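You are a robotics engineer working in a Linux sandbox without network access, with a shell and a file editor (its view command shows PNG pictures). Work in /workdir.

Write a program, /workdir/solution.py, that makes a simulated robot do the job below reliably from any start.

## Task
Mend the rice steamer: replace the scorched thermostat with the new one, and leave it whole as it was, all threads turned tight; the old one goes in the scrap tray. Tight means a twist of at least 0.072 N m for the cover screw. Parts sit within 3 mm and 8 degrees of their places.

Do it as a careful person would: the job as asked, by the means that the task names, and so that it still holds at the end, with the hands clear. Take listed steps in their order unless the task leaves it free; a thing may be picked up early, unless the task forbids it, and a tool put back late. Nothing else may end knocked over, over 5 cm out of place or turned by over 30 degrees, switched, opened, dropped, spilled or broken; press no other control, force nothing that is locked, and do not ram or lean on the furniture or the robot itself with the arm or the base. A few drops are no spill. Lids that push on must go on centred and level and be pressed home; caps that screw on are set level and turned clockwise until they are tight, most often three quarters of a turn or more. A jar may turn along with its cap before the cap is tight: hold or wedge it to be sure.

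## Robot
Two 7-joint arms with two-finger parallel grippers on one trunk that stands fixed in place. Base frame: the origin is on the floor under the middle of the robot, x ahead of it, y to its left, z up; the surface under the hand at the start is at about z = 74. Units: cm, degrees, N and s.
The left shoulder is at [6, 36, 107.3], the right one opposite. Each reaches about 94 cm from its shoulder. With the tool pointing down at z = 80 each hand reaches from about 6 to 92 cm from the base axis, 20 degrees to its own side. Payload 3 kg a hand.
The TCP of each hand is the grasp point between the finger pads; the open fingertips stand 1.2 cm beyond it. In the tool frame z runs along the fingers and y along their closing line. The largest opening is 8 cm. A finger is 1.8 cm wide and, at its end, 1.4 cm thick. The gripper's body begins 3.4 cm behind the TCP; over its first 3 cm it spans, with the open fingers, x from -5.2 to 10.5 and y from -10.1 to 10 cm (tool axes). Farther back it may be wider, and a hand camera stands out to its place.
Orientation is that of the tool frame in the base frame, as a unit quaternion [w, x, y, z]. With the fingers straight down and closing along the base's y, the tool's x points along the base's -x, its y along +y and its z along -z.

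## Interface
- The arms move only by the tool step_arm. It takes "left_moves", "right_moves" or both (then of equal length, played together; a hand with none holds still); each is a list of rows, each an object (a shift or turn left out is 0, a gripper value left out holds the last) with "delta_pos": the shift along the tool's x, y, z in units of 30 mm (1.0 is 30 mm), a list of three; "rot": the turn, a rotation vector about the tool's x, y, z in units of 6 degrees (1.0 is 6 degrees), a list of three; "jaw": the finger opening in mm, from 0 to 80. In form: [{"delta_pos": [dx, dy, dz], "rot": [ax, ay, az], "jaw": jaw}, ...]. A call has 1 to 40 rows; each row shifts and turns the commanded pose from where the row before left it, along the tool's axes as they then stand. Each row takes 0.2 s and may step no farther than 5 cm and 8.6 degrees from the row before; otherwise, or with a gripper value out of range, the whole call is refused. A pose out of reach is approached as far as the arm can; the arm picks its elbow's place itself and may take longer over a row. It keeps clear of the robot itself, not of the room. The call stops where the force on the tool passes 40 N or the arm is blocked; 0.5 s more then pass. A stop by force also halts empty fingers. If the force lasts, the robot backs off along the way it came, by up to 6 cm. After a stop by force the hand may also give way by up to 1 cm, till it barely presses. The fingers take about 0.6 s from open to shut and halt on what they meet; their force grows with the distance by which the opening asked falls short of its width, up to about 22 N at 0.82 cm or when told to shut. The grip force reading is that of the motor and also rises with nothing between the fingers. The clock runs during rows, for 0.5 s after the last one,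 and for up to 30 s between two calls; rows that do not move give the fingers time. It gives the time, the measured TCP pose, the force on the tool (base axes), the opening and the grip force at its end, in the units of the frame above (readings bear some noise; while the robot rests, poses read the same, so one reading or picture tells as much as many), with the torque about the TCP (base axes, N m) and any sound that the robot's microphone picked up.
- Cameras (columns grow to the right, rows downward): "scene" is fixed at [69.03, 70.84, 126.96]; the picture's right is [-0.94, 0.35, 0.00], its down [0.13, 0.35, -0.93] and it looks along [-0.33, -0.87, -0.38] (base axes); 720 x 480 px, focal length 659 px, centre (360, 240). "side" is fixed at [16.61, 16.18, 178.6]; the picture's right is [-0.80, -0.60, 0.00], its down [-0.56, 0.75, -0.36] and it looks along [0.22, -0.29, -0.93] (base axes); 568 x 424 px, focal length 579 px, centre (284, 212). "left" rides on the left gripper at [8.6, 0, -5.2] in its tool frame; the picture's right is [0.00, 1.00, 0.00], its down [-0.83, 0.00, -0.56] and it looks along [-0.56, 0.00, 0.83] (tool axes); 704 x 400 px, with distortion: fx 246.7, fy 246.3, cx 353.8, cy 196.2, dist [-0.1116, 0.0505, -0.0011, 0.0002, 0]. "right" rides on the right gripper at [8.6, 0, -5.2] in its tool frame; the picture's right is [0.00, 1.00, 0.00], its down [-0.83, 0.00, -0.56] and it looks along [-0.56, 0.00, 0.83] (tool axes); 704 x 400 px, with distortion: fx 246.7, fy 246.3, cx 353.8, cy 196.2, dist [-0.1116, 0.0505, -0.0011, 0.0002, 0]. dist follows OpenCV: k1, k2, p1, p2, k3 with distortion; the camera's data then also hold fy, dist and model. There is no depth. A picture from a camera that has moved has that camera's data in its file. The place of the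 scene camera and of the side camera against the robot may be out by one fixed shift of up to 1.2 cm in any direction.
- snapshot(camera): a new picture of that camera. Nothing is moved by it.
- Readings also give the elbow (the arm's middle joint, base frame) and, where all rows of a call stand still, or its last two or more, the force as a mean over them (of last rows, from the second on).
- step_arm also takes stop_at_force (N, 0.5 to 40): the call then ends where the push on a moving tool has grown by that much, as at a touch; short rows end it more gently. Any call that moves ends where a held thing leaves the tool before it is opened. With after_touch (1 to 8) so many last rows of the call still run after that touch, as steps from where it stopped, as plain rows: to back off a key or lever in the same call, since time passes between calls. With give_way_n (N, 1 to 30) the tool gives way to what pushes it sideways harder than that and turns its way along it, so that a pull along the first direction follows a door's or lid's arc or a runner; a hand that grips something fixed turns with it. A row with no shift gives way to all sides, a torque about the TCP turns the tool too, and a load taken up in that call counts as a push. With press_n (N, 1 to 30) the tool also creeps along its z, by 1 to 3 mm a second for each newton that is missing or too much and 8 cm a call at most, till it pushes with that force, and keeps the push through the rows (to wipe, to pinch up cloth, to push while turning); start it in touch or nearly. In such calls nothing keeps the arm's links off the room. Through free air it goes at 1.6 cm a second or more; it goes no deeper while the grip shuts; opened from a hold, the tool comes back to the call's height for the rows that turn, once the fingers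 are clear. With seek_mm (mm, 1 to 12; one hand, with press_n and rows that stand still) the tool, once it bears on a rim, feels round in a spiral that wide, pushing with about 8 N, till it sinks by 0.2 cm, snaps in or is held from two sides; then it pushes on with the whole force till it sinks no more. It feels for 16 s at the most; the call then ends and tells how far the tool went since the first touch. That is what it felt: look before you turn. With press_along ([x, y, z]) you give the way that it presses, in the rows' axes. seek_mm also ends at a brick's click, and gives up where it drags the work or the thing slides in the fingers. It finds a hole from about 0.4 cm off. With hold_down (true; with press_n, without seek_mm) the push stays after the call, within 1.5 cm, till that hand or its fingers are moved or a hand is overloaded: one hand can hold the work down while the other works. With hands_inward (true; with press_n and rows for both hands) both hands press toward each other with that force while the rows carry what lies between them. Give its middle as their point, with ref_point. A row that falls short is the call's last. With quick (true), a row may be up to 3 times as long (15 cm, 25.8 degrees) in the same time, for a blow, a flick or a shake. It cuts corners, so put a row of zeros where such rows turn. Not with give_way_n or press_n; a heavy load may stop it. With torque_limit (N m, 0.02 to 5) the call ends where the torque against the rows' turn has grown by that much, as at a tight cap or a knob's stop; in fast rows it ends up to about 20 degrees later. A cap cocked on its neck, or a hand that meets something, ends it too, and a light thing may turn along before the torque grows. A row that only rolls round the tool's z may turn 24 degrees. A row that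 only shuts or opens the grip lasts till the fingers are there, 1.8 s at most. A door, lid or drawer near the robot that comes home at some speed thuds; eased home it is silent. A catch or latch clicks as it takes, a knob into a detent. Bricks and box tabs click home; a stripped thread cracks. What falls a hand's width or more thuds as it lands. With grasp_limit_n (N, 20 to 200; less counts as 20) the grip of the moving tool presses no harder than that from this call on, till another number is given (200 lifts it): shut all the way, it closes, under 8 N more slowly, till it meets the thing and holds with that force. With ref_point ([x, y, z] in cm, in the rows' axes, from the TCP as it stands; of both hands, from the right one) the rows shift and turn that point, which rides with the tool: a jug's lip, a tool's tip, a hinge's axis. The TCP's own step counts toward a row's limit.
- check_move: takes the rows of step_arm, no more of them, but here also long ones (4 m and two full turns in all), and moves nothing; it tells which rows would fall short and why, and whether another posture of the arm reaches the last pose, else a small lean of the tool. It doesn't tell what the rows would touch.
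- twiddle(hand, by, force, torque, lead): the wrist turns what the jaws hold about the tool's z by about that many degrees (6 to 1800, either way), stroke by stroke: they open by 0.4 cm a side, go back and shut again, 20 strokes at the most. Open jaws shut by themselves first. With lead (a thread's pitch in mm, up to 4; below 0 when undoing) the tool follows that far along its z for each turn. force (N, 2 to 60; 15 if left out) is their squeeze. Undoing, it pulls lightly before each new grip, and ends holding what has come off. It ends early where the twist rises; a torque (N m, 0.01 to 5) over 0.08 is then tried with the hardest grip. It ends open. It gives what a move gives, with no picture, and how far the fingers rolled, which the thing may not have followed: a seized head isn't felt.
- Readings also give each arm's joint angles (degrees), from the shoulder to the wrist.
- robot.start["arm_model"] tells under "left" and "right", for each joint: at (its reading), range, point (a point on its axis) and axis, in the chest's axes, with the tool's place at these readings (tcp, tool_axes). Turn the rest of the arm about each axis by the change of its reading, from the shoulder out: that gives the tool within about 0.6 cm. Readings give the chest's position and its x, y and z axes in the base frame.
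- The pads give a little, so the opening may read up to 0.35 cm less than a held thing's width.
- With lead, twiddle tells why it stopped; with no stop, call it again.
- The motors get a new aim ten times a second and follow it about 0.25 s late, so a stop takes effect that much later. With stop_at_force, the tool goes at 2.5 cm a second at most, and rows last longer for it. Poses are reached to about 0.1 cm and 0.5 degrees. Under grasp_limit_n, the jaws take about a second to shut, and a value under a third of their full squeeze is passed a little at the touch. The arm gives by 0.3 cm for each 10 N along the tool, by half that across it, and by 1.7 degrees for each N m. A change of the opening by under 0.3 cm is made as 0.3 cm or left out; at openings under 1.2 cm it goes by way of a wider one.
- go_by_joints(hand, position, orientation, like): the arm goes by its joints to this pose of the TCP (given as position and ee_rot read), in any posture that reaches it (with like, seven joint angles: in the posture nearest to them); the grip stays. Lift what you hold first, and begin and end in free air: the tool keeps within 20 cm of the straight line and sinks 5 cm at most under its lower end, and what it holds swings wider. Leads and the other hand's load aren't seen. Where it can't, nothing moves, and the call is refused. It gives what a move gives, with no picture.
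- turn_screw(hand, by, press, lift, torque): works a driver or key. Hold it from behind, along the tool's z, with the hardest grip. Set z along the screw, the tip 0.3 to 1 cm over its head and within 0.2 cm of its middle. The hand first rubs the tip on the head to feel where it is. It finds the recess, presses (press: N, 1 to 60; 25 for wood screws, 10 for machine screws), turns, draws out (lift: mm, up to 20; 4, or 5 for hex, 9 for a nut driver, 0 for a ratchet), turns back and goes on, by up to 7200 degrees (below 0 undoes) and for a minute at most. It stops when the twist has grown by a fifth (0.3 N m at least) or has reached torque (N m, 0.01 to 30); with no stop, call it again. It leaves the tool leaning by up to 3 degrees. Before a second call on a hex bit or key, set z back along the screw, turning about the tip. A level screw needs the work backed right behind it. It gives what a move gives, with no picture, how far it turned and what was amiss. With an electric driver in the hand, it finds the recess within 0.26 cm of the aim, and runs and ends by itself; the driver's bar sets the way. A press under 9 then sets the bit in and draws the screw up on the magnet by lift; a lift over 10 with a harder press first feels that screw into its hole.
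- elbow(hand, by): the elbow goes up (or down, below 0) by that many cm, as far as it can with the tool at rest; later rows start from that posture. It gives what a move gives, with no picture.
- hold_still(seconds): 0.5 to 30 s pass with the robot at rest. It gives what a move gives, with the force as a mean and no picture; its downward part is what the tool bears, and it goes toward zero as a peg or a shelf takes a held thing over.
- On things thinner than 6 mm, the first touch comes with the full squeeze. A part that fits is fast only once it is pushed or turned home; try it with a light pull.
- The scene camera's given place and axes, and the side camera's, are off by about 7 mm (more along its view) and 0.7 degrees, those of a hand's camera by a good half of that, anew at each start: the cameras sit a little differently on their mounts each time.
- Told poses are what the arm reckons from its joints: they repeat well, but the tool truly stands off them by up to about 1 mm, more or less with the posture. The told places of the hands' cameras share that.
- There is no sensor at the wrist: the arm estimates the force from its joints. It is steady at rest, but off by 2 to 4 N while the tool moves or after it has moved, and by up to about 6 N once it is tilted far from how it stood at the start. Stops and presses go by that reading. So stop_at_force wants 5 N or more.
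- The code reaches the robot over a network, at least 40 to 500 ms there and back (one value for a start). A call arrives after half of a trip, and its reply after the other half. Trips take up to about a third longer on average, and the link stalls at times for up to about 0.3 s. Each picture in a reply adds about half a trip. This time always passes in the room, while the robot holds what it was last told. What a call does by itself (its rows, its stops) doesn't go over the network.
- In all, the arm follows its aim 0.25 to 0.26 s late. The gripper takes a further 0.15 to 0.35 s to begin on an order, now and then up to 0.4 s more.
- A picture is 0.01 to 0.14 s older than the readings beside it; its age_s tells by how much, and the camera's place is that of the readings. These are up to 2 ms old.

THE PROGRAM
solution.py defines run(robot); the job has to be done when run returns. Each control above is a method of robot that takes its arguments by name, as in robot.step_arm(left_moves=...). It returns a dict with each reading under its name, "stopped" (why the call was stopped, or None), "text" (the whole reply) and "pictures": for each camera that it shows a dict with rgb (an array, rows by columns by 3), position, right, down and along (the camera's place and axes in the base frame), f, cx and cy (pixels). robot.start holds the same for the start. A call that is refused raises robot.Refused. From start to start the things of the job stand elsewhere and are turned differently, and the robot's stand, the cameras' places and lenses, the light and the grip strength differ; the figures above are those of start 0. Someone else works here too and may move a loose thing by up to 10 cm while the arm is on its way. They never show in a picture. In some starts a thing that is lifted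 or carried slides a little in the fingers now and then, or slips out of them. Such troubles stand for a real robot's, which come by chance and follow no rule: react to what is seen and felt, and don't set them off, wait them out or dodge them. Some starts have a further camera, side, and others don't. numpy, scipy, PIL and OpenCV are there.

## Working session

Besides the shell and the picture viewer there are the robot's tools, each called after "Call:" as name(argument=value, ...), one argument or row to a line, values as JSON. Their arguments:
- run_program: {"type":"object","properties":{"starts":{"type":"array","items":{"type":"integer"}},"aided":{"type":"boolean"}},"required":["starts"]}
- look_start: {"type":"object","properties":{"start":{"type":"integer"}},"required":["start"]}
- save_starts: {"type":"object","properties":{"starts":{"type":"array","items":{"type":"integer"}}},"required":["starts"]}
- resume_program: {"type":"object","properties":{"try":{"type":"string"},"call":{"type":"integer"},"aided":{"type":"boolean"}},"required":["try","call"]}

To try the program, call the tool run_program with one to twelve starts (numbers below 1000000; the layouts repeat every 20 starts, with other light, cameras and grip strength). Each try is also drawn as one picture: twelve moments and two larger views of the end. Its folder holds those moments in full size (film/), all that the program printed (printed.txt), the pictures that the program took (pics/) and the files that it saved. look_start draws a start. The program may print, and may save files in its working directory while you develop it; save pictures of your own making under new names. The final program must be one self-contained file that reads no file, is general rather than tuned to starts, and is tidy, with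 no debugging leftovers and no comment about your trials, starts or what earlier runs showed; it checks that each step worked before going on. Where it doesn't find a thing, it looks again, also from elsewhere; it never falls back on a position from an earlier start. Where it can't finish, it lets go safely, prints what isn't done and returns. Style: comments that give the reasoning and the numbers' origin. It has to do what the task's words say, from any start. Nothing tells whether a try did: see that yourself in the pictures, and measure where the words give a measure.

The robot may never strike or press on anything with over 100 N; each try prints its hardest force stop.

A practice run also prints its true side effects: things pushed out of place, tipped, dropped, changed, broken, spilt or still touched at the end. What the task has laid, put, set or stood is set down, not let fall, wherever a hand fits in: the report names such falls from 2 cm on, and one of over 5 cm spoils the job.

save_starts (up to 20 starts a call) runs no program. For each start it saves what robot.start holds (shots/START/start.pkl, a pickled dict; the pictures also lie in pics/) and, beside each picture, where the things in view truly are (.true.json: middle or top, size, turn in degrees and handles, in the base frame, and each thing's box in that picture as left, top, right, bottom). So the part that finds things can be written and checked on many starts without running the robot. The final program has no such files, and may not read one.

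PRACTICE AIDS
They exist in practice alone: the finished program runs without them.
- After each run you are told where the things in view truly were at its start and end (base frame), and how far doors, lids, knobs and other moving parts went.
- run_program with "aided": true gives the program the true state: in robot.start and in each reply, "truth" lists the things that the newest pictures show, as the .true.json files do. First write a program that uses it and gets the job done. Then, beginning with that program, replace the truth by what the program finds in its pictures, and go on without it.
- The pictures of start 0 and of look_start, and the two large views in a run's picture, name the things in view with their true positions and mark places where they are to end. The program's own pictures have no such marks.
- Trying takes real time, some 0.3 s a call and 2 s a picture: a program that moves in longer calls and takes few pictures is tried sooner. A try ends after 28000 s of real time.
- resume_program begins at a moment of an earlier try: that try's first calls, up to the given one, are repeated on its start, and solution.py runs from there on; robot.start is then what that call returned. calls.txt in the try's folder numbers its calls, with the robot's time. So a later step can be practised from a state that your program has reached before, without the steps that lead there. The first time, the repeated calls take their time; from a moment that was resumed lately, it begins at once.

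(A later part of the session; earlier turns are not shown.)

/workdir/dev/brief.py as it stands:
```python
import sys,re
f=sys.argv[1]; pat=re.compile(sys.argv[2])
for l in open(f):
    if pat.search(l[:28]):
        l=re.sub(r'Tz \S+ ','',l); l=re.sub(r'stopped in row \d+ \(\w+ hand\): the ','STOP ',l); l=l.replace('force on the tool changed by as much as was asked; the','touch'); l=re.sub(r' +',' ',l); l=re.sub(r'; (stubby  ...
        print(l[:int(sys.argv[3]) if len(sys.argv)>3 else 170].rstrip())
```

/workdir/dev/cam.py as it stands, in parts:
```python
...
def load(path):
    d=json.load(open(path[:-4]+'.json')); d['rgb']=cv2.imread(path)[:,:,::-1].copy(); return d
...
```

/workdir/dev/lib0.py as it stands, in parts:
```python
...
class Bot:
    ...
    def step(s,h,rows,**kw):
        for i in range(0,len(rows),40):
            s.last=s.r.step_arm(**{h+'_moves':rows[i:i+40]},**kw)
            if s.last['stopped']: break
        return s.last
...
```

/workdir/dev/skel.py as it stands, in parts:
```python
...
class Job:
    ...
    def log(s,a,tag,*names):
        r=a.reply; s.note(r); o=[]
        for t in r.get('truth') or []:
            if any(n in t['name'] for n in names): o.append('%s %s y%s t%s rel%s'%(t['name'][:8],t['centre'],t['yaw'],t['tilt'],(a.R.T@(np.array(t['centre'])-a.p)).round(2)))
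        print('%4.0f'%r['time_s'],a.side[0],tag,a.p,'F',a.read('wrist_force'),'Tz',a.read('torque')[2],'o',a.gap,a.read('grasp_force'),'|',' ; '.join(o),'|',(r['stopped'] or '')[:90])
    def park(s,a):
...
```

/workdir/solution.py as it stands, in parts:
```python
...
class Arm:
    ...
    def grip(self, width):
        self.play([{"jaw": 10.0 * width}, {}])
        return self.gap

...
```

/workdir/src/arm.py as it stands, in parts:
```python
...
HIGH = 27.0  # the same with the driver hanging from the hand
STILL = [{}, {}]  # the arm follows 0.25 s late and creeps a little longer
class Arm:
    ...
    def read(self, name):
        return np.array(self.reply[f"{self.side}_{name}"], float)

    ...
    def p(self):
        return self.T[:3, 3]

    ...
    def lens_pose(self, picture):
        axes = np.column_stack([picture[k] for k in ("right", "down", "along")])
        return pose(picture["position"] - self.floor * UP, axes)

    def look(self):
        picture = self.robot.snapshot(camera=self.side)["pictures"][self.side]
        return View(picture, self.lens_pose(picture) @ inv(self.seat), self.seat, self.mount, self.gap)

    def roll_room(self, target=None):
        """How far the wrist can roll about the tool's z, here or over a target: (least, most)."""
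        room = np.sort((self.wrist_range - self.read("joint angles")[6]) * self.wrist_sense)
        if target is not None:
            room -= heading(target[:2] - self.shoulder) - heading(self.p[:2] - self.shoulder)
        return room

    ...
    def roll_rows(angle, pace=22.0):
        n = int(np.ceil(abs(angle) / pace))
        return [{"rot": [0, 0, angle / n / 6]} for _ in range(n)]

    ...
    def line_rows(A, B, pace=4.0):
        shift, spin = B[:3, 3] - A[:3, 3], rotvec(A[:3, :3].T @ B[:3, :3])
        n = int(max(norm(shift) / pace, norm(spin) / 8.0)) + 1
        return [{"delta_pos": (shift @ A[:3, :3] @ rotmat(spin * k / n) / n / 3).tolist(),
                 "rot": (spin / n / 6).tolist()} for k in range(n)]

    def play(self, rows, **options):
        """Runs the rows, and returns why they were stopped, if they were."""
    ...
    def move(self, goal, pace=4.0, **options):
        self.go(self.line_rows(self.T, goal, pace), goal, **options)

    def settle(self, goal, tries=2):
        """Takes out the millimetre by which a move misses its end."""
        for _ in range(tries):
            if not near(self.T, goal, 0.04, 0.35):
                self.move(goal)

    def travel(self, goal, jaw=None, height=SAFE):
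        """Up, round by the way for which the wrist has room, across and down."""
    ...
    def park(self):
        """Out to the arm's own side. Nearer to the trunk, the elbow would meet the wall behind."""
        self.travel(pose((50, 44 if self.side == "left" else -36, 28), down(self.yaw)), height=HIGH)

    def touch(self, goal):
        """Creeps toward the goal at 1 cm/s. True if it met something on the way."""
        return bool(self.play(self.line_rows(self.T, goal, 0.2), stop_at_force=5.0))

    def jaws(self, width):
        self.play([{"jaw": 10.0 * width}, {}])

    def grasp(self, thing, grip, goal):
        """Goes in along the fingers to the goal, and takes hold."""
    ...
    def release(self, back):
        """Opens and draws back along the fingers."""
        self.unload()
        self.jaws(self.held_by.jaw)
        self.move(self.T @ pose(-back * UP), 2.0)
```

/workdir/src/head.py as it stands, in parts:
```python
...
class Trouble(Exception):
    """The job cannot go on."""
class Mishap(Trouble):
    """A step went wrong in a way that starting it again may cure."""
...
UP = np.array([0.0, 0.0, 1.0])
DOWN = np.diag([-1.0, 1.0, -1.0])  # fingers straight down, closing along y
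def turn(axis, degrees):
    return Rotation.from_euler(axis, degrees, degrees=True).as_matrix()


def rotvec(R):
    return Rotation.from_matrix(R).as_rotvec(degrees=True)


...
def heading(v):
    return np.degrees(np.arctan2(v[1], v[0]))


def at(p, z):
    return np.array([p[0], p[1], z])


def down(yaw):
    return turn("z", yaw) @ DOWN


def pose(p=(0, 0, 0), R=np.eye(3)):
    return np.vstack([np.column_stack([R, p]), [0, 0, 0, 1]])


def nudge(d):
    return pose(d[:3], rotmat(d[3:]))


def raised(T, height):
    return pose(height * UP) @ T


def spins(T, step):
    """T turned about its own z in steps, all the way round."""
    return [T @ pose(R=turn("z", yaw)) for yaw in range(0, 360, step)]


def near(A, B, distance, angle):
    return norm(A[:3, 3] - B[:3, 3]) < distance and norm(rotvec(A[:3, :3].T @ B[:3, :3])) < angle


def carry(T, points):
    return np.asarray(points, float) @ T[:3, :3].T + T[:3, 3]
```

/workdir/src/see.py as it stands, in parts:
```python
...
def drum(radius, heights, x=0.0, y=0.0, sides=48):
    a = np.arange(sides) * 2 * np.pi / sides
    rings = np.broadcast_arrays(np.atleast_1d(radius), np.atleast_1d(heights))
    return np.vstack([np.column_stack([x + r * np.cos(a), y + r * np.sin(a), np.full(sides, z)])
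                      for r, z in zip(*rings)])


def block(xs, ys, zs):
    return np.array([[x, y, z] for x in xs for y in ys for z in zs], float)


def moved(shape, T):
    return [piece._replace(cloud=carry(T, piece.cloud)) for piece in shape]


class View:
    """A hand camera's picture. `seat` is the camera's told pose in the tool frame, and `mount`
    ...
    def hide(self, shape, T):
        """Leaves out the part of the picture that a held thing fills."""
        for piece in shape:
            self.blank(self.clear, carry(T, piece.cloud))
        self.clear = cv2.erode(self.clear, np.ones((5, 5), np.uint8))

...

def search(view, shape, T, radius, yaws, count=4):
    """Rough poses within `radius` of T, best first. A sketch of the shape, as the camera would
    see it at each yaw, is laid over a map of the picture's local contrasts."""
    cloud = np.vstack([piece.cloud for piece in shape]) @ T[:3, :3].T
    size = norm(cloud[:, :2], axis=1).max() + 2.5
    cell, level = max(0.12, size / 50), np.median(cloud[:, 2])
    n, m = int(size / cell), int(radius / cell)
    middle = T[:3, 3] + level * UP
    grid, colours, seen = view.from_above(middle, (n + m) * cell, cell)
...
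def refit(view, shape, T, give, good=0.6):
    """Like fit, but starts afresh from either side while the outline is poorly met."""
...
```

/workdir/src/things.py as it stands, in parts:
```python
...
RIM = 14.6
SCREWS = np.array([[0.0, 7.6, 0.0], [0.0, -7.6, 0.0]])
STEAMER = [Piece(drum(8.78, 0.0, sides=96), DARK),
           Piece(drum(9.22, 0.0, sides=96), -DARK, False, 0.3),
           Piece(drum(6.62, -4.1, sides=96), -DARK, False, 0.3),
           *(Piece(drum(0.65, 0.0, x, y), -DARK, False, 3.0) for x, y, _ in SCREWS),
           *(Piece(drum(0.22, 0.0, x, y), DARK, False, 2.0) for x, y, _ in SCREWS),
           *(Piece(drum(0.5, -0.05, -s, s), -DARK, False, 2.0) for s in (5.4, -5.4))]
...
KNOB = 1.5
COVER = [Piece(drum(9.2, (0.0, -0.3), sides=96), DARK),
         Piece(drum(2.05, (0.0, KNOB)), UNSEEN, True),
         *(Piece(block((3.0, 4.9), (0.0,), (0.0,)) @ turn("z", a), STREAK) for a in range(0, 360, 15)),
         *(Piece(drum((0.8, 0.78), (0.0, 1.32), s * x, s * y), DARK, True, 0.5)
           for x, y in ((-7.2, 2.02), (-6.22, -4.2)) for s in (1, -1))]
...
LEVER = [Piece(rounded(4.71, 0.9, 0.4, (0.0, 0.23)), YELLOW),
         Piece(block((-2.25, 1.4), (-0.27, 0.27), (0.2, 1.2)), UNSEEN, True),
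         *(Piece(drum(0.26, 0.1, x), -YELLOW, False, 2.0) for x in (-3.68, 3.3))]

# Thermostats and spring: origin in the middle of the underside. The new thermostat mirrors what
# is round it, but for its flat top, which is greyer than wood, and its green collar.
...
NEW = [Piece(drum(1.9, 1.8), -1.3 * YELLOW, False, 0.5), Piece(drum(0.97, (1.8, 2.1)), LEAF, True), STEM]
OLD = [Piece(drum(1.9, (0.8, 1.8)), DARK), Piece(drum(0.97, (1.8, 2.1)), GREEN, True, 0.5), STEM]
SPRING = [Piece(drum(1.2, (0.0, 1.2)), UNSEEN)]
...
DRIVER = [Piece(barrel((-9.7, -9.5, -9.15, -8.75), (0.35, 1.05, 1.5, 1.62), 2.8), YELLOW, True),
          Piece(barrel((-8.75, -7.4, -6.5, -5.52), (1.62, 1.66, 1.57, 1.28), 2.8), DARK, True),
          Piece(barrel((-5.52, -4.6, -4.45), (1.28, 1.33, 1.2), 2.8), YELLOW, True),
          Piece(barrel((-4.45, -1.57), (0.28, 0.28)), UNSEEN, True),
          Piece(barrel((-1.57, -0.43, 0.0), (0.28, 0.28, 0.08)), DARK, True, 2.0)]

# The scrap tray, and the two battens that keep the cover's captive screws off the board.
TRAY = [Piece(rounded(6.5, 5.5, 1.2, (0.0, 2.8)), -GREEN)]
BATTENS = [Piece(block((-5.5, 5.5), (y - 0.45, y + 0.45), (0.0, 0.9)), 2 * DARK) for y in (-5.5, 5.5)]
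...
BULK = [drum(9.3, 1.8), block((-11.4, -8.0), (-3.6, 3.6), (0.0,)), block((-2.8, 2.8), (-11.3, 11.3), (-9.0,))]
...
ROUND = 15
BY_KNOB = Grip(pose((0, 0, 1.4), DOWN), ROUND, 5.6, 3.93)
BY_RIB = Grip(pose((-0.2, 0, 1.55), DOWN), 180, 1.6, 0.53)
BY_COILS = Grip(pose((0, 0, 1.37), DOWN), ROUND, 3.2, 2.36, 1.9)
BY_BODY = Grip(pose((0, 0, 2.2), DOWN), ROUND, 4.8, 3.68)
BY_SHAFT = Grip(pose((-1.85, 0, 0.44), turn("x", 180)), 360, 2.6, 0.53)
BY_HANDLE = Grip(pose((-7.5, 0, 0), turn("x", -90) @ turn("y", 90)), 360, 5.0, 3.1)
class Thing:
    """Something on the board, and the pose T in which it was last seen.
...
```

```bash
cd /workdir && python3 dev/brief.py runs/022_start14/printed.txt '.' 250 | head -34 | cut -c1-200
```

```text
 62 r drv grip [41.74 -2.94 76.61] F [ 0. -0.5 -0.2] o 0.54 22.4 | stubby s [41.8, 0.0, 76.9] y-90.0 t1 rel[-2.95 -0.06 0.07] |
 64 r drv up [41.78 -2.95 79.98] F [ 1.1 0. -1.7] o 0.54 22.8 | stubby s [41.8, 0.0, 80.2] y-90.0 t1 rel[-2.96 -0.02 0.13] |
 69 r drv show [4.4970e+01 1.0000e-02 1.0597e+02] F [ 2. 0.2 -3.3] o 0.54 22.5 | stubby s [45.0, 2.2, 108.0] y-89.0 t38 rel[-2.98 -0.03 0.1 ] |
 79 l drv shut [ 45.02 4.2 109.61] F [0.7 0.8 0.8] o 3.11 22.7 | stubby s [45.0, 2.2, 108.0] y-89.0 t39 rel[ 0.01 -0.27 2.55] |
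 79 l drv taken [ 45.02 4.2 109.61] F [0.7 0.8 0.8] o 3.11 22.7 | stubby s [45.0, 2.2, 108.0] y-89.0 t39 rel[ 0.01 -0.27 2.55] |
 92 l cover touch [57.87 14.63 97.46] F [-2. -1. -0.6] o 3.11 23.1 | stubby s [57.8, 14.3, 94.9] y-86.0 t84 rel[ 0.06 -0.32 2.56] | STOP touch
 0 0.16 [57.8, 16.1, 90.0] 170.0 [-3. 0.4 6.8] 96.7
 1 0.23 [57.8, 16.1, 90.0] 82.0 [-3.1 -0.4 6.2] 97.1
 2 0.27 [57.8, 16.1, 90.1] -6.0 [-3.7 -2.8 8.6] 96.5
 3 0.33 [57.8, 16.1, 90.1] -93.0 [-5.6 -0.9 7.7] 96.8
 4 0.37 [57.8, 16.1, 90.2] 174.0 [-2.4 -1.7 9.7] 97.1
 5 0.45 [57.8, 16.1, 90.2] 85.0 [ 0.6 -1.2 9.5] 97.2
 6 0.52 [57.8, 16.1, 90.3] -9.0 [-1.2 -0.3 10.6] 96.6
 7 0.52 [57.9, 16.1, 90.3] -99.0 [-1.2 1.2 8.7] 96.7
 8 0.52 [57.8, 16.1, 90.3] 175.0 [-2.4 0.8 9.1] 95.9
 186 l screw done [57.8 16.03 98.94] F [-1.4 -2. -2.1] o 3.09 22.9 | cover sc [57.8, 16.1, 90.3] y176.0 t0 rel[-0.12 0. 8.64] ; upturned [56.8, 8.5, 82.9] y-90.0 t0 rel[ 7.43 -1.05 16.08] |
 0 0.12 [57.8, 0.9, 89.9] 157.0 [-1.9 -0.6 6.3] 96.4
 1 0.2 [57.8, 0.9, 90.0] 74.0 [-1.9 1.3 8.6] 96.4
 2 0.26 [57.8, 0.9, 90.1] -19.0 [-2.2 0.8 9.5] 96.7
 3 0.3 [57.8, 0.9, 90.1] -112.0 [-4.7 -1.2 9.9] 96.1
 4 0.36 [57.8, 0.9, 90.2] 163.0 [-3.4 -1.3 6.3] 95.8
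 5 0.44 [57.8, 0.9, 90.2] 75.0 [-2.9 0.3 9.5] 96.1
 6 0.48 [57.8, 0.9, 90.3] -18.0 [-2.5 0. 7.1] 95.7
 7 0.5 [57.9, 0.9, 90.3] -110.0 [-3.1 -1.3 8.3] 95.6
 8 0.14 [58.1, 0.9, 90.3] -126.0 [ 0.2 -4.5 7.9] 94.6
 281 l screw done [57.81 0.91 98.62] F [-3. -1.9 -0.8] o 3.13 23.2 | cover sc [57.3, 16.1, 90.3] y179.0 t0 rel[-13.08 7.77 8.29] ; upturned [56.6, 8.5, 82.9] y-87.0 t0 rel[-6.11 4.7 15.71] |
 287 l drv back [ 45.03 4.25 109.58] F [-1.1 -2.1 -0.7] o 3.13 23.0 | stubby s [45.7, 3.0, 107.8] y-96.0 t129 rel[-0.68 0.37 2.14] |
 295 r drv shut [ 4.5170e+01 -3.0000e-02 1.0609e+02] F [ 5.9 0.4 -2. ] o 0.66 23.4 | stubby s [45.5, 2.9, 107.8] y-98.0 t129 rel[-3.29 -0.27 0.84] |
 304 r drv low [41.87 -2.9 78.92] F [-0.3 0.5 0.3] o 0.56 22.8 | stubby s [41.9, 0.4, 78.5] y-88.0 t162 rel[-3.22 -0.06 0.82] |
 309 r drv down [41.98 -2.84 76.54] F [ 0. -2.1 1. ] o 0.56 23.2 | stubby s [42.0, 0.5, 76.2] y-89.0 t162 rel[-3.27 -0.02 0.75] | STOP touch
 312 r drv laid [41.71 -3.07 82.99] F [ 0.2 -0.1 -0.7] o 2.57 0.0 | stubby s [42.2, 0.5, 76.1] y-92.0 t166 rel[-2.7 -0.48 7.28] |
 326 l cover grip [57.69 8.53 91.45] F [-1.1 -1.1 -0.6] o 3.93 23.4 | rice ste [57.7, 8.6, 90.7] y-87.0 t0 rel[-0.01 0.07 0.75] |
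 328 l cover lift [57.69 8.55 92.26] F [-1.3 -0.3 -2.2] o 3.93 23.1 | rice ste [57.7, 8.6, 91.5] y-87.0 t1 rel[-0.01 0.05 0.76] |
 330 l cover up [57.72 8.44 96.57] F [ 0.2 -1.7 -1.8] o 3.93 23.3 | rice ste [57.7, 8.5, 95.8] y-87.0 t0 rel[0.02 0.06 0.77] |Exception ignored on flushing sys.stdout:
BrokenPipeError: [Errno 32] Broken pipe
```

```bash
cd /workdir && cat > src/job.py <<'E'


# ---------------------------------------------------------------- the job
HOVER = 5.5  # from this far above a grip the camera sees the whole thing, past the fingers
SLANT = turn("y", 25) @ DOWN  # with the hand like this its camera looks almost straight down
LEVEL = (1, 1, 0, 0, 0, 5)  # how a thing on a known level may differ from where it was expected
SLIP = (0.4, 0.1, 0.4, 1, 8, 2)  # how a thing may shift between the pads: mostly along them

# The driver changes hands above the steamer, slanted so that both wrists lean to their own side.
MEETING = pose((45, 0, 31), turn("x", 45) @ down(90)) @ inv(BY_SHAFT.tool)

# The lowest corners of the gripper's body, wrist and camera, in the tool frame.
HAND = np.vstack([block((-3.2, 3.2), np.linspace(-10.1, 10.1, 9), (-3.4,)), drum(5.3, -5.0, sides=12),
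                  block((7.0, 10.5), (-2.5, 2.5), (-3.4,))])

# Shifts and turns with which a part feels for its seat. The fits leave about 1 mm of play.
FEELERS = [np.array([x, y, 0, 0, 0, yaw]) for x, y, yaw in (
    (0, 0, 0), (0.12, 0, 0), (-0.12, 0, 0), (0, 0.12, 0), (0, -0.12, 0), (0, 0, 0.8), (0, 0, -0.8),
    (0.27, 0, 0), (-0.27, 0, 0))]


class Stuck(Mishap):
    """What was to be lifted is held fast."""


def persist(step, *args):
    """Every step starts from what the hands hold and see, so it can simply be begun again."""
    for _ in range(3):
        try:
            return step(*args)
        except Mishap as mishap:
            print(f"Trying again: {mishap}.")
    return step(*args)


def lean(axis):
    return np.degrees(np.arccos(min(abs(axis[2]), 1.0)))


class Job:
    def __init__(self, robot):
        self.left, self.right = Arm(robot, "left"), Arm(robot, "right")
        self.steamer = Thing("steamer", STEAMER, 180, 0.55)
        self.cover = Thing("cover", COVER, 180, 0.45, BY_KNOB, pose(1.3 * UP), pose(0.3 * UP))
        self.lever = Thing("lever", LEVER, 360, 0.55, BY_RIB, seat=pose((-3.3, 0, -1.6)))
        self.spring = Thing("spring", SPRING, ROUND, 0.5, BY_COILS, seat=pose(-2.8 * UP))
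        self.old = Thing("old thermostat", OLD, ROUND, 0.4, BY_BODY, pose(0.4 * UP), pose(-4.6 * UP))
        self.new = Thing("new thermostat", NEW, ROUND, 0.55, BY_BODY, seat=pose(-4.6 * UP))
        self.driver = Thing("screwdriver", DRIVER, 360, 0.65, BY_SHAFT, pose(0.75 * UP, turn("y", 7)))
        self.tray = Thing("scrap tray", TRAY, 180, 0.55)
        self.battens = Thing("cover rest", BATTENS, 180, 0.65)
        self.site = None  # the spot on the board under the steamer's middle
        self.driver_place = None  # where the driver was taken from

    # ------------------------------------------------------------ finding things
    def spot(self, arm, thing, radius):
        """One picture: is the thing where it was last seen, or within the radius of there?"""
        view = arm.look()
        if arm.load:
            view.hide(arm.load.shape, view.tool @ arm.hold)
        give = np.multiply(LEVEL, [1, 1, 1, 1, 1, thing.period != ROUND])
        if thing is self.cover:
            give = (1, 1, 0.7, 3, 3, 5)  # it may lie half off its rest
        T, support = refit(view, thing.shape, thing.T, give, thing.sure)
        if support < 0.85:
            yaws = [0] if thing.period == ROUND else range(-thing.period // 2, thing.period // 2, 5)
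            fits = (fit([view], thing.shape, guess, give)[:2] for guess in search(view, thing.shape, thing.T, radius, yaws))
            other, better = max(fits, key=lambda result: result[1])
            if better > support + 0.05:
                T, support = other, better
        if support >= thing.sure:
            thing.T = T
        return support >= thing.sure

    def find(self, arm, thing, radius=13.0):
        """Looks from where the hand is and then, if need be, from other places."""
        if self.spot(arm, thing, radius):
            return
        for shift in ((6, 0), (9, -9), (9, 9), (15, 0)):
            arm.travel(pose(at(thing.p[:2] + shift, 28), SLANT), height=HIGH)
            if self.spot(arm, thing, radius + 5):
                return
        raise Trouble(f"the {thing.name} cannot be found")

    def hover(self, arm, thing, plan):
        """Goes over plan(), a tool pose that depends on where the thing is, until a look from
        there agrees. Things may have been moved while the hand was on its way."""
        self.make_way(arm)
        for _ in range(4):
            arm.travel(raised(plan(), HOVER))
            self.find(arm, thing)
            if near(arm.T, raised(plan(), HOVER), 1.0, 20.0):
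                return plan()
        raise Mishap(f"the {thing.name} is not seen twice in the same place")

    def resting(self, thing):
        """The thing's pose once it has come to rest below where it was last seen."""
        inside = thing.seat is not None and norm((thing.p - self.steamer.p)[:2]) < 9.0
        base = pose((RIM + thing.seat[2, 3]) * UP) if inside else thing.rest
        return pose(at(thing.p, 0), turn("z", heading(thing.T[:3, 0]))) @ base

    # ------------------------------------------------------------ finding room
    def make_way(self, arm):
        (self.left if arm is self.right else self.right).park()

    def room(self, points, but):
        """The least distance from the points to anything that stands on the board, but one."""
        clouds = [carry(self.steamer.T, cloud) for cloud in BULK]
        clouds += [carry(thing.T, thing.cloud) for thing in (self.cover, self.lever, self.new, self.driver, self.tray)
                   if thing is not but and thing.T is not None and thing.p[2] < 5.0]
        # The leaflet stands behind the board's far edge and leans away from it.
        gaps = [np.min(self.site[0] + 15.0 + 0.45 * points[:, 2] - points[:, 0])]
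        for cloud in clouds:
            hull, top = cv2.convexHull(cloud[:, :2].astype(np.float32)), cloud[:, 2].max()
            gaps += [max(-cv2.pointPolygonTest(hull, (x, y), True), z - top) for x, y, z in points]
        return min(gaps)

    def roomiest(self, goals, thing):
        """Of these tool poses, the least turned one that leaves the hand 1.5 cm all round."""
        reach = thing.grip.jaw / 2 + 1.4
        hand = np.vstack([HAND, block((-0.9, 0.9), (-reach, reach), (1.2,))])
        return max(goals, key=lambda T: min(self.room(carry(T, hand), thing), 1.5) - abs(heading(-T[:3, 0])) / 200)

    def free_spot(self, arm):
        """The tool pose that puts the load on the emptiest part of the arm's half of the board."""
        side = 1 if arm is self.left else -1
        points = np.vstack([HAND, carry(arm.hold, arm.load.cloud[::8])])
        goals = [pose(self.site + (x, side * y, 0)) @ arm.load.rest @ inv(arm.hold)
                 for x in range(-11, 8, 2) for y in range(16, 33, 2)]
        return max(goals, key=lambda T: min(self.room(carry(T, points), arm.load), 3.0) + abs(T[1, 3] - self.site[1]) / 10)

    # ------------------------------------------------------------ taking and putting
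    def pick(self, arm, thing):
        if arm.load is thing:
            return
        self.make_way(arm)
        arm.jaws(thing.grip.jaw)
        thing.T = self.resting(thing)
        goal = self.hover(arm, thing, lambda: self.roomiest(
            [T @ thing.grip.tool for T in spins(thing.T, thing.grip.step)], thing))
        self.lift(arm, thing, goal)

    def lift(self, arm, thing, goal):
        """Grips the thing and tries it with a short lift before taking it away."""
        arm.grasp(thing, thing.grip, goal)
        start, force = arm.T, arm.read("wrist_force")[2]
        arm.play(arm.line_rows(start, raised(start, 0.8), 0.3) + STILL)
        # Two rough gauges of the pull: the arm's own estimate, and its sag of 0.03 cm a newton.
        pull = (force - arm.read("wrist_force")[2] + (start[2, 3] + 0.8 - arm.p[2]) / 0.03) / 2
        if pull > 4.0:
            arm.move(start, 0.3)
            arm.release(HOVER)
            raise Stuck(f"the {thing.name} does not come free")
        arm.move(raised(start, 3.0), 1.0)

    def set_down(self, arm, goal):
        """Lowers the load by touch, from 2.5 cm up: one that has swung in the fingers hangs low."""
        self.make_way(arm)
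        arm.travel(raised(goal, 2.5))
        for _ in range(3):
            if not arm.touch(raised(goal, -1.5)):
                raise Mishap(f"there is nothing under the {arm.load.name}")
            if arm.p[2] < goal[2, 3] + 0.4:
                break
        thing = arm.load
        arm.release(HOVER)
        thing.T = self.resting(thing)

    def set_aside(self, arm):
        """Puts the load down on the board, from where it can be gripped afresh."""
        if arm.load is self.cover:
            goal = self.roomiest([T @ self.cover.rest @ inv(arm.hold) for T in spins(self.battens.T, 180)], self.cover)
        elif arm.load is self.driver:
            goal = self.driver_place @ inv(arm.hold)
        else:
            goal = self.free_spot(arm)
        self.set_down(arm, goal)

    def check_hold(self, arm, doubt):
        """Looks how the load sits in the fingers. Changes under `doubt` are the fit's own noise."""
        view, thing = arm.look(), arm.load
        T, support = refit(view, moved(thing.shape, arm.hold), view.tool, SLIP)
        hold = inv(view.tool) @ T @ arm.hold
        if support < 0.45 or lean(hold[:3, 2]) > 5.0:
            self.set_aside(arm)
            raise Mishap(f"the {thing.name} has swung in the fingers")
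        if np.abs(carry(hold, thing.cloud) - carry(arm.hold, thing.cloud)).max() > doubt:
            arm.hold = hold

    def seat_goal(self, thing, hold):
        return self.roomiest([T @ inv(hold) for T in spins(self.steamer.T @ thing.seat, thing.period)], thing)

    def feel_in(self, arm):
        """Lowers the load into its seat. On a pin or a rim it stands 0.7 cm high or more."""
        seat = self.seat_goal(arm.load, arm.hold) @ arm.hold
        arm.move(raised(seat @ inv(arm.hold), 2.5))
        for feeler in FEELERS:
            goal = seat @ nudge(feeler) @ inv(arm.hold)
            arm.move(raised(goal, 1.3), 0.5)
            arm.settle(raised(goal, 1.3))
            if arm.touch(raised(goal, -0.5)) and arm.p[2] < goal[2, 3] + 0.35:
                return True
        return False

    def seat(self, arm):
        thing = arm.load
        if not self.feel_in(arm):
            self.set_aside(arm)
            raise Mishap(f"the {thing.name} does not go into its seat")
        arm.release(HOVER)
        view, placed = arm.look(), self.resting(thing)
        thing.T, support, _ = fit([view], thing.shape, placed, (0.3, 0.3, 0, 0, 0, 2))
        if support < 0.3 or not near(thing.T, placed, 0.35, 4.0):
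            raise Mishap(f"the {thing.name} has not stayed in its seat")

    # ------------------------------------------------------------ the driver
    def hand_over(self, giver, taker, grip):
        """The driver lies flat but must be held from behind, so it goes by way of both hands."""
        giver.travel(MEETING @ inv(giver.hold), height=HIGH)
        taker.travel(MEETING @ grip.tool @ pose(-7.5 * UP), grip.jaw, HIGH)
        T, support = refit(taker.look(), moved(DRIVER, giver.hold), giver.T, SLIP)
        if support < 0.5:
            taker.park()
            if giver is self.right:
                self.set_aside(giver)
            raise Mishap("the screwdriver is not seen in the other hand")
        self.driver.T = T @ giver.hold
        taker.grasp(self.driver, grip, self.driver.T @ grip.tool)
        giver.release(8.0)
        giver.park()

    def fetch_driver(self):
        if self.left.load is self.driver:
            return
        self.pick(self.right, self.driver)
        if self.driver_place is None:
            self.driver_place = self.driver.T
        self.hand_over(self.right, self.left, BY_HANDLE)

    def return_driver(self):
        if self.left.load is self.driver:
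            self.hand_over(self.left, self.right, BY_SHAFT)
        self.pick(self.right, self.driver)
        self.set_aside(self.right)
        self.find(self.right, self.driver)
        if not near(self.driver.T, self.driver_place, 2.0, 15.0):
            raise Mishap("the screwdriver has rolled off its place")
        self.driver_place = None

    def over_screw(self, point, tip, height):
        """The upright tool pose that sets the tip this high over a point of the cover."""
        return raised(pose(carry(self.cover.T, point), down(self.left.yaw)) @ pose(-tip), height)

    def gauge_driver(self, screw):
        """Measures the driver in the left hand. Its black tip shows only against the light
        board, and how far it sticks out is felt on the cover, next to the screw."""
        left = self.left
        left.travel(pose(self.site + (0, 14, HIGH), DOWN), height=HIGH)
        view = left.look()
        T, support = refit(view, moved(DRIVER, left.hold), view.tool, (0.4, 0.1, 0.4, 1, 8, 0))
        left.hold = inv(view.tool) @ T @ left.hold
        if support < 0.5 or lean(left.hold[:3, 0]) > 6.0:
            self.return_driver()
            raise Mishap("the screwdriver sits askew in the fingers")
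        self.find(left, self.cover)
        self.cover.T = self.resting(self.cover)
        left.travel(self.over_screw(0.8 * screw, left.hold[:3, 3], 1.5), height=HIGH)
        if not left.touch(raised(left.T, -2.5)):
            raise Mishap("the screwdriver's tip did not meet the cover")
        left.hold[2, 3] = left.p[2] - self.cover.p[2]
        left.hold = inv(view.tool) @ fit([view], DRIVER, view.tool @ left.hold, (0, 0.3, 0.3, 0, 3, 3))[0]
        left.move(self.over_screw(0.8 * screw, left.hold[:3, 3], 1.3))
        left.move(self.over_screw(screw, left.hold[:3, 3], 1.3))

    def aim(self, screw):
        """Sets the tip over the screw, from one picture of both the driver and the cover: the
        one settles in the fingers and the other creeps with the steamer. Returns the tip."""
        left, view = self.left, self.left.look()
        T, held, _ = fit([view], DRIVER, view.tool @ left.hold, (0, 0.1, 0.1, 0, 1, 1), 5.0)
        view.hide(DRIVER, T)
        cover, seen = refit(view, COVER, self.cover.T, LEVEL)
        if min(held, seen) < 0.4:
            left.move(raised(left.T, 2.0))
            raise Mishap("the screwdriver or the cover has shifted")
        self.cover.T, tip = cover, carry(inv(view.tool), T[:3, 3])
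        goal = self.over_screw(screw, tip, max(carry(left.T, tip)[2] - cover[2, 3] - 0.3, 0.7))
        left.move(goal)
        left.settle(goal, 1)
        return tip

    def stroke(self, screw, sense, press, limit):
        """Three quarters of a turn (sense 1 tightens). The first quarter is slow, to let the tip
        drop into the cross. Returns the tip, and whether the twist passed the limit."""
        left, tip = self.left, self.aim(screw)
        rest = min(abs(left.roll_room()[sense > 0]), 273.0) - 90.0
        rows = [{}] + STILL + left.roll_rows(sense * 90.0, 9.0) + left.roll_rows(sense * rest, 17.0)
        return tip, left.play(rows, press_n=press, torque_limit=limit, ref_point=tip.tolist())

    def depth(self, tip):
        """The tip's height over the cover: near 0.05 in a screw that is home, 0.5 in a free one."""
        return carry(self.left.T, tip)[2] - self.cover.p[2]

    def draw_out(self, tip, sense):
        """Eases the tip off the flanks, where it would cling, lifts it, and winds the wrist back
        by whole quarter turns, so that the tip meets the cross in step again."""
        left = self.left
        back = 90.0 * ((abs(left.roll_room()[sense < 0]) + 5.0) // 90.0)
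        left.play(left.roll_rows(-sense * 3.0) + [{}, {"delta_pos": [0, 0, -0.28]}, {}]
                  + left.roll_rows(-sense * back) + STILL, ref_point=tip.tolist())

    def begin_screw(self, screw, sense):
        self.fetch_driver()
        self.gauge_driver(screw)
        self.left.play(self.left.roll_rows(self.left.roll_room()[sense < 0]) + STILL,
                       ref_point=self.left.hold[:3, 3].tolist())

    def undo(self, screw, least=9):
        """The thread is under six turns long, or eight strokes, and the head rises 0.4 cm. The
        screw stays captive in the cover; once free it wobbles, so the press is eased."""
        self.begin_screw(screw, -1)
        depth = 0.0
        for count in range(1, least + 5):
            tip, _ = self.stroke(screw, -1, 8.0 if depth < 0.35 else 6.0, 0.45)
            depth = self.depth(tip)
            self.draw_out(tip, -1)
            if count >= least and depth > 0.38:
                break

    def feels_tight(self, tip):
        """Turns on in small steps. The twist reading strays by up to 0.3 N m, so 0.4 is asked
        for: that is well over 0.072, and short of the 0.7 at which the steamer turns along."""
        left, gap, twists = self.left, self.left.gap, []
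        while len(twists) < 15 and left.roll_room()[1] > 0:
            left.play(left.roll_rows(6.0) + STILL, press_n=8.0, ref_point=tip.tolist())
            twists.append(left.read("torque")[2])
            # A weak grip gives first: the square handle then begins to prise the fingers open.
            if sum(twists[-3:]) > 3 * 0.4 or left.gap > gap + 0.08:
                return True
        return False

    def tighten(self, screw):
        self.begin_screw(screw, 1)
        for _ in range(16):
            tip, stopped = self.stroke(screw, 1, 8.0, 0.35)
            tight, depth = stopped and self.feels_tight(tip), self.depth(tip)
            self.draw_out(tip, 1)
            if tight and depth < 0.25:
                return
            if tight:
                self.undo(screw, 3)
                raise Mishap("a screw binds before it is home")
        raise Mishap("a screw does not come tight")

    # ------------------------------------------------------------ the steps
    def calibrate(self, arm):
        """Feels the height of the cover's knob, then finds how the hand's camera truly sits: only
        the right mount makes views of the cover from all sides agree."""
        self.make_way(arm)
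        arm.jaws(0.0)
        knob = RIM + 0.3 + KNOB + 1.2
        goal = self.hover(arm, self.cover, lambda: pose(at(self.cover.p, knob), DOWN))
        if not arm.touch(raised(goal, -3.0)):
            raise Mishap("the fingers did not meet the cover's knob")
        arm.floor += arm.p[2] - knob
        sign, views = 1 if arm is self.right else -1, []
        for yaw, z, aside in ((0, 22, 0), (-60, 28, 9), (30, 28, -9), (90, 22, 0), (180, 22, 0), (120, 28, -9)):
            arm.travel(pose(at(self.cover.p, z), down(sign * yaw)) @ pose((0, sign * aside, 0)), 8.0)
            views.append(arm.look())
        T = pose(at(self.cover.p, RIM + 0.3), turn("z", heading(self.cover.T[:3, 0])))
        T = fit(views, COVER[:1], T, (1, 1, 0, 0, 0, 0), 12.0, [0.5] * 6)[0]
        T, support, mount = fit(views, COVER, T, (1, 1, 0, 0, 0, 3), 4.0, [0.5] * 6)
        arm.travel(pose(at(self.cover.p, HIGH), DOWN))
        if support < 0.6:
            raise Mishap("the views of the cover do not agree")
        self.cover.T, self.steamer.T, arm.mount = T, T @ inv(self.cover.seat), mount

    def survey(self):
        self.left.park()
        self.right.travel(pose((43, -6, 35), SLANT), height=HIGH)
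        self.cover.T = pose((52, 5, RIM + 0.3))  # the search starts in the middle of the hands' reach
        self.find(self.right, self.cover, 25.0)
        for arm, things in ((self.left, [self.battens]), (self.right, [self.driver, self.tray, self.new])):
            persist(self.calibrate, arm)
            self.site = at(self.steamer.p, 0)
            half = self.site + (-3, 20 if arm is self.left else -20, 0)  # of the board, on this arm's side
            arm.travel(pose(half + (6, 0, 28), SLANT))
            for thing in things:
                thing.T = pose(half) @ thing.rest
                self.find(arm, thing, 20.0)

    def take_off_cover(self):
        try:
            self.pick(self.left, self.cover)
        except Stuck:
            for screw in SCREWS:
                persist(self.undo, screw, 3)
            persist(self.return_driver)
            raise
        if self.cover.p[2] > RIM:
            self.steamer.T = self.resting(self.cover) @ inv(self.cover.seat)
        self.set_aside(self.left)
        self.find(self.left, self.cover)
        for thing in (self.lever, self.old):
            thing.T = self.steamer.T @ thing.seat

    def take_out_lever(self):
        self.pick(self.right, self.lever)
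        self.set_aside(self.right)
        self.find(self.right, self.lever)

    def take_out_spring(self):
        """The spring is too fine to see, but sits round the thermostat's collar. It would roll
        off the board, so the left hand keeps it."""
        left, spring = self.left, self.spring
        self.make_way(left)
        left.jaws(BY_COILS.jaw)
        goal = self.hover(left, self.steamer, lambda: self.seat_goal(spring, inv(BY_COILS.tool)))
        spring.T = goal @ inv(BY_COILS.tool)
        self.lift(left, spring, goal)

    def scrap_old(self):
        right, old = self.right, self.old
        self.pick(right, old)
        goal = self.hover(right, self.tray, lambda: self.roomiest(
            [T @ inv(right.hold) for T in spins(self.tray.T @ old.rest, ROUND)], old))
        self.set_down(right, goal)
        self.find(right, old)
        if norm((old.p - self.tray.p)[:2]) > 3.5:
            raise Mishap("the old thermostat is not in the tray")

    def put_in(self, thing):
        right = self.right
        self.pick(right, thing)
        self.hover(right, self.steamer, lambda: self.seat_goal(thing, right.hold))
        if thing is self.lever:
            self.check_hold(right, 0.3)
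        self.seat(right)

    def put_back_spring(self):
        left, spring = self.left, self.spring
        if left.load is not spring:
            self.take_out_spring()
        self.hover(left, self.steamer, lambda: self.seat_goal(spring, left.hold))
        self.feel_in(left)
        left.release(3.0)
        # A second pinch, across the first, centres it round the collar and shows that it stands.
        spring.T = self.steamer.T @ spring.seat
        goal = spring.T @ pose(R=turn("z", -90)) @ BY_COILS.tool
        left.travel(raised(goal, HOVER))
        left.grasp(spring, BY_COILS, goal)
        left.release(HOVER)

    def put_back_cover(self):
        """The cover hides the steamer from the hand that carries it, so that is measured first."""
        left, cover = self.left, self.cover
        if left.load is not cover:
            self.hover(left, self.steamer, lambda: self.steamer.T @ cover.seat @ BY_KNOB.tool)
            self.pick(left, cover)
        left.travel(raised(self.seat_goal(cover, left.hold), HOVER))
        self.check_hold(left, 0.0)
        self.seat(left)

    def clear_hands(self):
        """Puts down whatever is still held, and takes both hands away."""
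        for arm in (self.left, self.right):
            try:
                if arm.load is self.driver:
                    self.return_driver()
                elif arm.load:
                    self.set_aside(arm)
                arm.park()
            except (Trouble, arm.robot.Refused) as trouble:
                print(f"The {arm.side} hand is not clear: {trouble}.")


def run(robot):
    job = Job(robot)
    steps = [("find the things on the board", job.survey),
             ("undo the first screw", job.undo, SCREWS[0]),
             ("undo the second screw", job.undo, SCREWS[1]),
             ("lay the screwdriver down", job.return_driver),
             ("take off the cover", job.take_off_cover),
             ("take out the lever", job.take_out_lever),
             ("take out the spring", job.take_out_spring),
             ("put the old thermostat in the tray", job.scrap_old),
             ("seat the new thermostat", job.put_in, job.new),
             ("put back the spring", job.put_back_spring),
             ("put back the lever", job.put_in, job.lever),
             ("put back the cover", job.put_back_cover),
             ("tighten the first screw", job.tighten, SCREWS[0]),
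             ("tighten the second screw", job.tighten, SCREWS[1]),
             ("put back the screwdriver", job.return_driver)]
    try:
        while steps:
            persist(*steps[0][1:])
            steps.pop(0)
        print("The steamer is mended.")
    except (Trouble, robot.Refused) as trouble:
        print(f"Stopped: {trouble}. Not done: {'; '.join(step[0] for step in steps)}.")
    job.clear_hands()
E
python3 - <<'E'
s=open('/workdir/src/arm.py').read()
s=s.replace('''        self.travel(pose((50, 44 if self.side == "left" else -36, 28), down(self.yaw)), height=HIGH)''','''        goal = pose((50, 44 if self.side == "left" else -36, 28), down(self.yaw))
        if not near(self.T, goal, 2.0, 5.0):
            self.travel(goal, height=HIGH)''')
open('/workdir/src/arm.py','w').write(s)
s=open('/workdir/src/see.py').read()
s=s.replace("radius, yaws, count=4)","radius, yaws, count=6)")
open('/workdir/src/see.py','w').write(s)
E
cat > dev/hooks.py <<'E'


# ======== development hooks: logging only ========
import pickle, sys, time, traceback, builtins
np.set_printoptions(precision=2, suppress=True, linewidth=250)
_log = open('log.txt', 'w'); _S = {'t': 0, 'n': 0, 'truth': {}, 'tag': '', 'job': None, 'elbow': 99}
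def L(*a):
    builtins.print('%5.0f' % _S['t'], *a, file=_log); _log.flush()
def print(*a):
    L('PRINT', *a); builtins.print(*a)
KEYS = {'steamer': 'upturned', 'cover': 'bottom cover', 'lever': 'lever', 'spring': 'spring', 'old thermostat': 'scorched', 'new thermostat': 'new th', 'screwdriver': 'driver', 'scrap tray': 'scrap tray'}
def _note(r):
    if 'time_s' in r: _S['t'] = r['time_s']
    _S['now'] = [t for t in r.get('truth') or [] if 'centre' in t]
def _tr(key): return [t for t in _S.get('now', []) if key in t['name']]
def _show(*keys): return ' ; '.join('%s %s y%s t%s' % (k[:6], t['centre'], t['yaw'], t['tilt']) for k in keys for t in _tr(k))
def _P(T): return '%s y%.1f l%.1f' % (T[:3, 3], heading(T[:3, 0]), lean(T[:3, 2]))
def _who():
    return '/'.join([f.name for f in traceback.extract_stack()[:-2] if not f.name.startswith(('_', '<')) and f.name not in ('persist', 'run', 'go', 'play', 'look', 'refit')][-3:])
_play = Arm.play
def _play2(self, rows, **o):
    try: return _play(self, rows, **o)
    finally:
        r = self.reply; _note(r); e = self.read('elbow')[0]; _S['elbow'] = min(_S['elbow'], e)
        keys = [KEYS[self.load.name]] if self.load and self.load.name != 'screwdriver' else ['screw'] if 'press_n' in o else []
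        L('   ', self.side[0], _who(), 'n%d' % len(rows), self.p, 'y%.1f' % self.yaw, 'F', self.read('wrist_force'), 'Tz', self.read('torque')[2], 'gap', self.gap, 'J7', self.read('joint angles')[6], 'ELBOW %.0f' % e if e < -2 else '', _show(*keys), ('STOP ' + r['stopped'][:110]) if r['stopped'] else '')
Arm.play = _play2
def _look(self):
    r = self.robot.snapshot(camera=self.side); _note(r); picture = r['pictures'][self.side]
    v = View(picture, self.lens_pose(picture) @ inv(self.seat), self.seat, self.mount, self.gap)
    _S['n'] += 1; pic = dict(picture); pic['png'] = cv2.imencode('.png', pic.pop('rgb'))[1]; job = _S['job']
    tag = 'v%03d_%s_%s_%s' % (_S['n'], self.side[0], _S['tag'], _who().split('/')[-1])
    pickle.dump({'pic': pic, 'side': self.side, 'tool': v.tool, 'seat': self.seat, 'mount': self.mount, 'gap': self.gap, 'floor': self.floor, 'hold': self.hold, 'load': self.load and self.load.name, 'truth': r.get('truth'),
                 'things': {k: t.T for k, t in vars(job).items() if isinstance(t, Thing)}}, open(tag + '.pkl', 'wb'))
    L('   LOOK', tag, 'drift %.3f' % norm(v.tool[:3, 3] - self.p))
    return v
Arm.look = _look
_fit = fit
def fit(views, shape, T, give, *a):
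    out = _fit(views, shape, T, give, *a); w = _who()
    if 'spot' not in w: L('   FIT', w, _P(out[0]), 'q %.2f' % out[1], 'd', (inv(T) @ out[0])[:3, 3], rotvec((inv(T) @ out[0])[:3, :3]), out[2] if len(views) > 1 else '')
    else: _S.setdefault('qs', []).append(round(float(out[1]), 2))
    return out
_spot = Job.spot
def _spot2(self, arm, thing, radius):
    T0 = thing.T; _S['qs'] = []; t = time.process_time(); ok = _spot(self, arm, thing, radius)
    L('  SPOT' if ok else '  MISS', thing.name, _P(thing.T), 'moved %.2f' % norm(thing.p - T0[:3, 3]), _S['qs'], '%.1fs' % (time.process_time() - t), _show(KEYS.get(thing.name, '?')))
    return ok
Job.spot = _spot2
_aim = Job.aim
def _aim2(self, screw):
    tip = _aim(self, screw); L('  AIM tip', tip, 'screw', carry(self.cover.T, screw), 'cover yaw %.1f' % heading(self.cover.T[:3, 0])); return tip
Job.aim = _aim2
_depth = Job.depth
def _depth2(self, tip):
    d = _depth(self, tip); L('  DEPTH %.2f' % d); return d
Job.depth = _depth2
_persist = persist
def persist(step, *args):
    _S['job'] = step.__self__; _S['tag'] = step.__name__.replace('_', '-')
    L('STEP', step.__name__, [getattr(a, 'name', getattr(a, 'side', a)) for a in args], 'floors', step.__self__.left.floor, step.__self__.right.floor)
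    return _persist(step, *args)
_run = run
def run(robot):
    _note(robot.start)
    try: _run(robot)
    except Exception:
        L(traceback.format_exc()); builtins.print(traceback.format_exc()[-900:])
    L('END elbow', _S['elbow'])
E
cat > build.sh <<'E'
#!/bin/sh
cd /workdir && cat src/head.py src/see.py src/things.py src/arm.py src/job.py > solution.py
for f in "$@"; do cat dev/$f.py >> solution.py; done
python3 -m py_compile solution.py && rm -rf __pycache__ && wc -l solution.py
E
chmod +x build.sh && ./build.sh hooks && python3 -m pyflakes solution.py 2>/dev/null | head
```

```text
1122 solution.py
```

Call:
run_program(
  starts=[2,7],
  aided=true,
)

```text
start 2: the program ran to its end; ended at 136 s after 73 calls; force stops 0; side effects: rc driver is still touched; picture: runs/024_start2/film.png
truly, at the start (base frame, cm): new thermostat middle [57.2, -5.2, 77.1], turned 92.0 degrees; rice steamer bottom cover middle [47.8, 13.5, 90.7], turned -90.0 degrees; cover screw middle [47.8, 21.1, 89.9], turned -90.0 degrees; cover screw middle [47.8, 5.9, 89.9], turned -90.0 degrees; scrap top [37.8, -12.0, 75.6], turned -90.0 degrees; upturned rice steamer middle [46.7, 13.5, 82.9], turned -90.0 degrees; rice steamer leaflet middle [79.6, -13.9, 87.3], turned -99.0 degrees; rice steamer job board middle [44.8, 13.5, 75.1], turned -90.0 degrees
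truly, at the end (base frame, cm): new thermostat middle [57.2, -5.2, 77.1], turned 92.0 degrees; rice steamer bottom cover middle [47.8, 13.5, 90.7], turned -90.0 degrees; cover screw middle [47.8, 21.1, 89.9], turned -90.0 degrees; cover screw middle [47.8, 5.9, 89.9], turned -90.0 degrees; scrap top [37.8, -12.0, 75.6], turned -90.0 degrees; stubby screwdriver middle [47.8, 20.5, 96.3], turned -74.0 degrees; upturned rice steamer middle [46.7, 13.5, 82.9], turned -90.0 degrees; rice steamer job board middle [44.8, 13.5, 75.1], turned -90.0 degrees; scrap tray middle [37.8, -12.0, 76.6], turned -90.0 degrees; rice steamer leaflet middle [79.6, -13.9, 87.3], turned -99.0 degrees
Traceback (most recent call last):
  File "solution.py", line 1119, in run
    try: _run(robot)
         ~~~~^^^^^^^
  File "solution.py", line 1048, in run
    persist(*steps[0][1:])
    ~~~~~~~^^^^^^^^^^^^^^^
  File "solution.py", line 1115, in persist
    return _persist(step, *args)
  File "solution.py", line 583, in persist
    return step(*args)
  File "solution.py", line 873, in undo
    self.begin_screw(screw, -1)
    ~~~~~~~~~~~~~~~~^^^^^^^^^^^
  File "solution.py", line 867, in begin_screw
    self.left.play(self.left.roll_rows(self.left.roll_room()[sense < 0]) + STILL,
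                   ~~~~~~~~~~~~~~~~~~~^^^^^^^^^^^^^^^^^^^^^^^^^^^^^^^^^^
  File "solution.py", line 460, in roll_rows
    n = int(np.ceil(abs(angle) / pace))
TypeError: only length-1 arrays can be converted to Python scalars

start 7: the program ran to its end; ended at 400 s after 184 calls; force stops 0; side effects: none; picture: runs/024_start7/film.png
truly, at the start (base frame, cm): new thermostat middle [68.7, -3.4, 77.1], turned -47.0 degrees; rice steamer bottom cover middle [57.8, 13.5, 90.7], turned -90.0 degrees; cover screw middle [57.8, 21.1, 89.9], turned -90.0 degrees; cover screw middle [57.8, 5.9, 89.9], turned -90.0 degrees; scrap top [53.1, -10.9, 75.6], turned 82.0 degrees; upturned rice steamer middle [56.7, 13.5, 82.9], turned -90.0 degrees; rice steamer leaflet middle [89.1, -14.5, 87.3], turned -88.0 degrees; scrap tray middle [53.1, -10.9, 76.6], turned 82.0 degrees; rice steamer job board middle [54.8, 13.5, 75.1], turned -90.0 degrees
truly, at the end (base frame, cm): new thermostat middle [68.7, -3.4, 77.1], turned -47.0 degrees; rice steamer bottom cover middle [57.8, 13.5, 90.7], turned -90.0 degrees; cover screw middle [57.8, 21.1, 89.9], turned -90.0 degrees; cover screw middle [57.8, 5.9, 89.9], turned -90.0 degrees; scrap top [53.1, -10.9, 75.6], turned 82.0 degrees; upturned rice steamer middle [56.7, 13.5, 82.9], turned -90.0 degrees; scrap tray middle [53.1, -10.9, 76.6], turned 82.0 degrees; rice steamer job board middle [54.8, 13.5, 75.1], turned -90.0 degrees
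Trying again: the right hand was stopped on its way.
Trying again: the right hand was stopped on its way.
Trying again: the right hand was stopped on its way.
Trying again: the right hand was stopped on its way.
Trying again: the right hand was stopped on its way.
Trying again: the right hand was stopped on its way.
Trying again: the right hand was stopped on its way.
Trying again: the right hand was stopped on its way.
Trying again: the right hand was stopped on its way.
Trying again: the right hand was stopped on its way.
Trying again: the right hand was stopped on its way.
Trying again: the right hand was stopped on its way.
Trying again: the right hand was stopped on its way.
Trying again: the right hand was stopped on its way.
Trying again: the right hand was stopped on its way.
Stopped: the right hand was stopped on its way. Not done: find the things on the board; undo the first screw; undo the second screw; lay the screwdriver down; take off the cover; take out the lever; take out the spring; put the old thermostat in the tray; seat the new thermostat; put back the spring; put back the lever; put back the cover; tighten the first screw; tighten the second screw; put back the screwdriver.
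```

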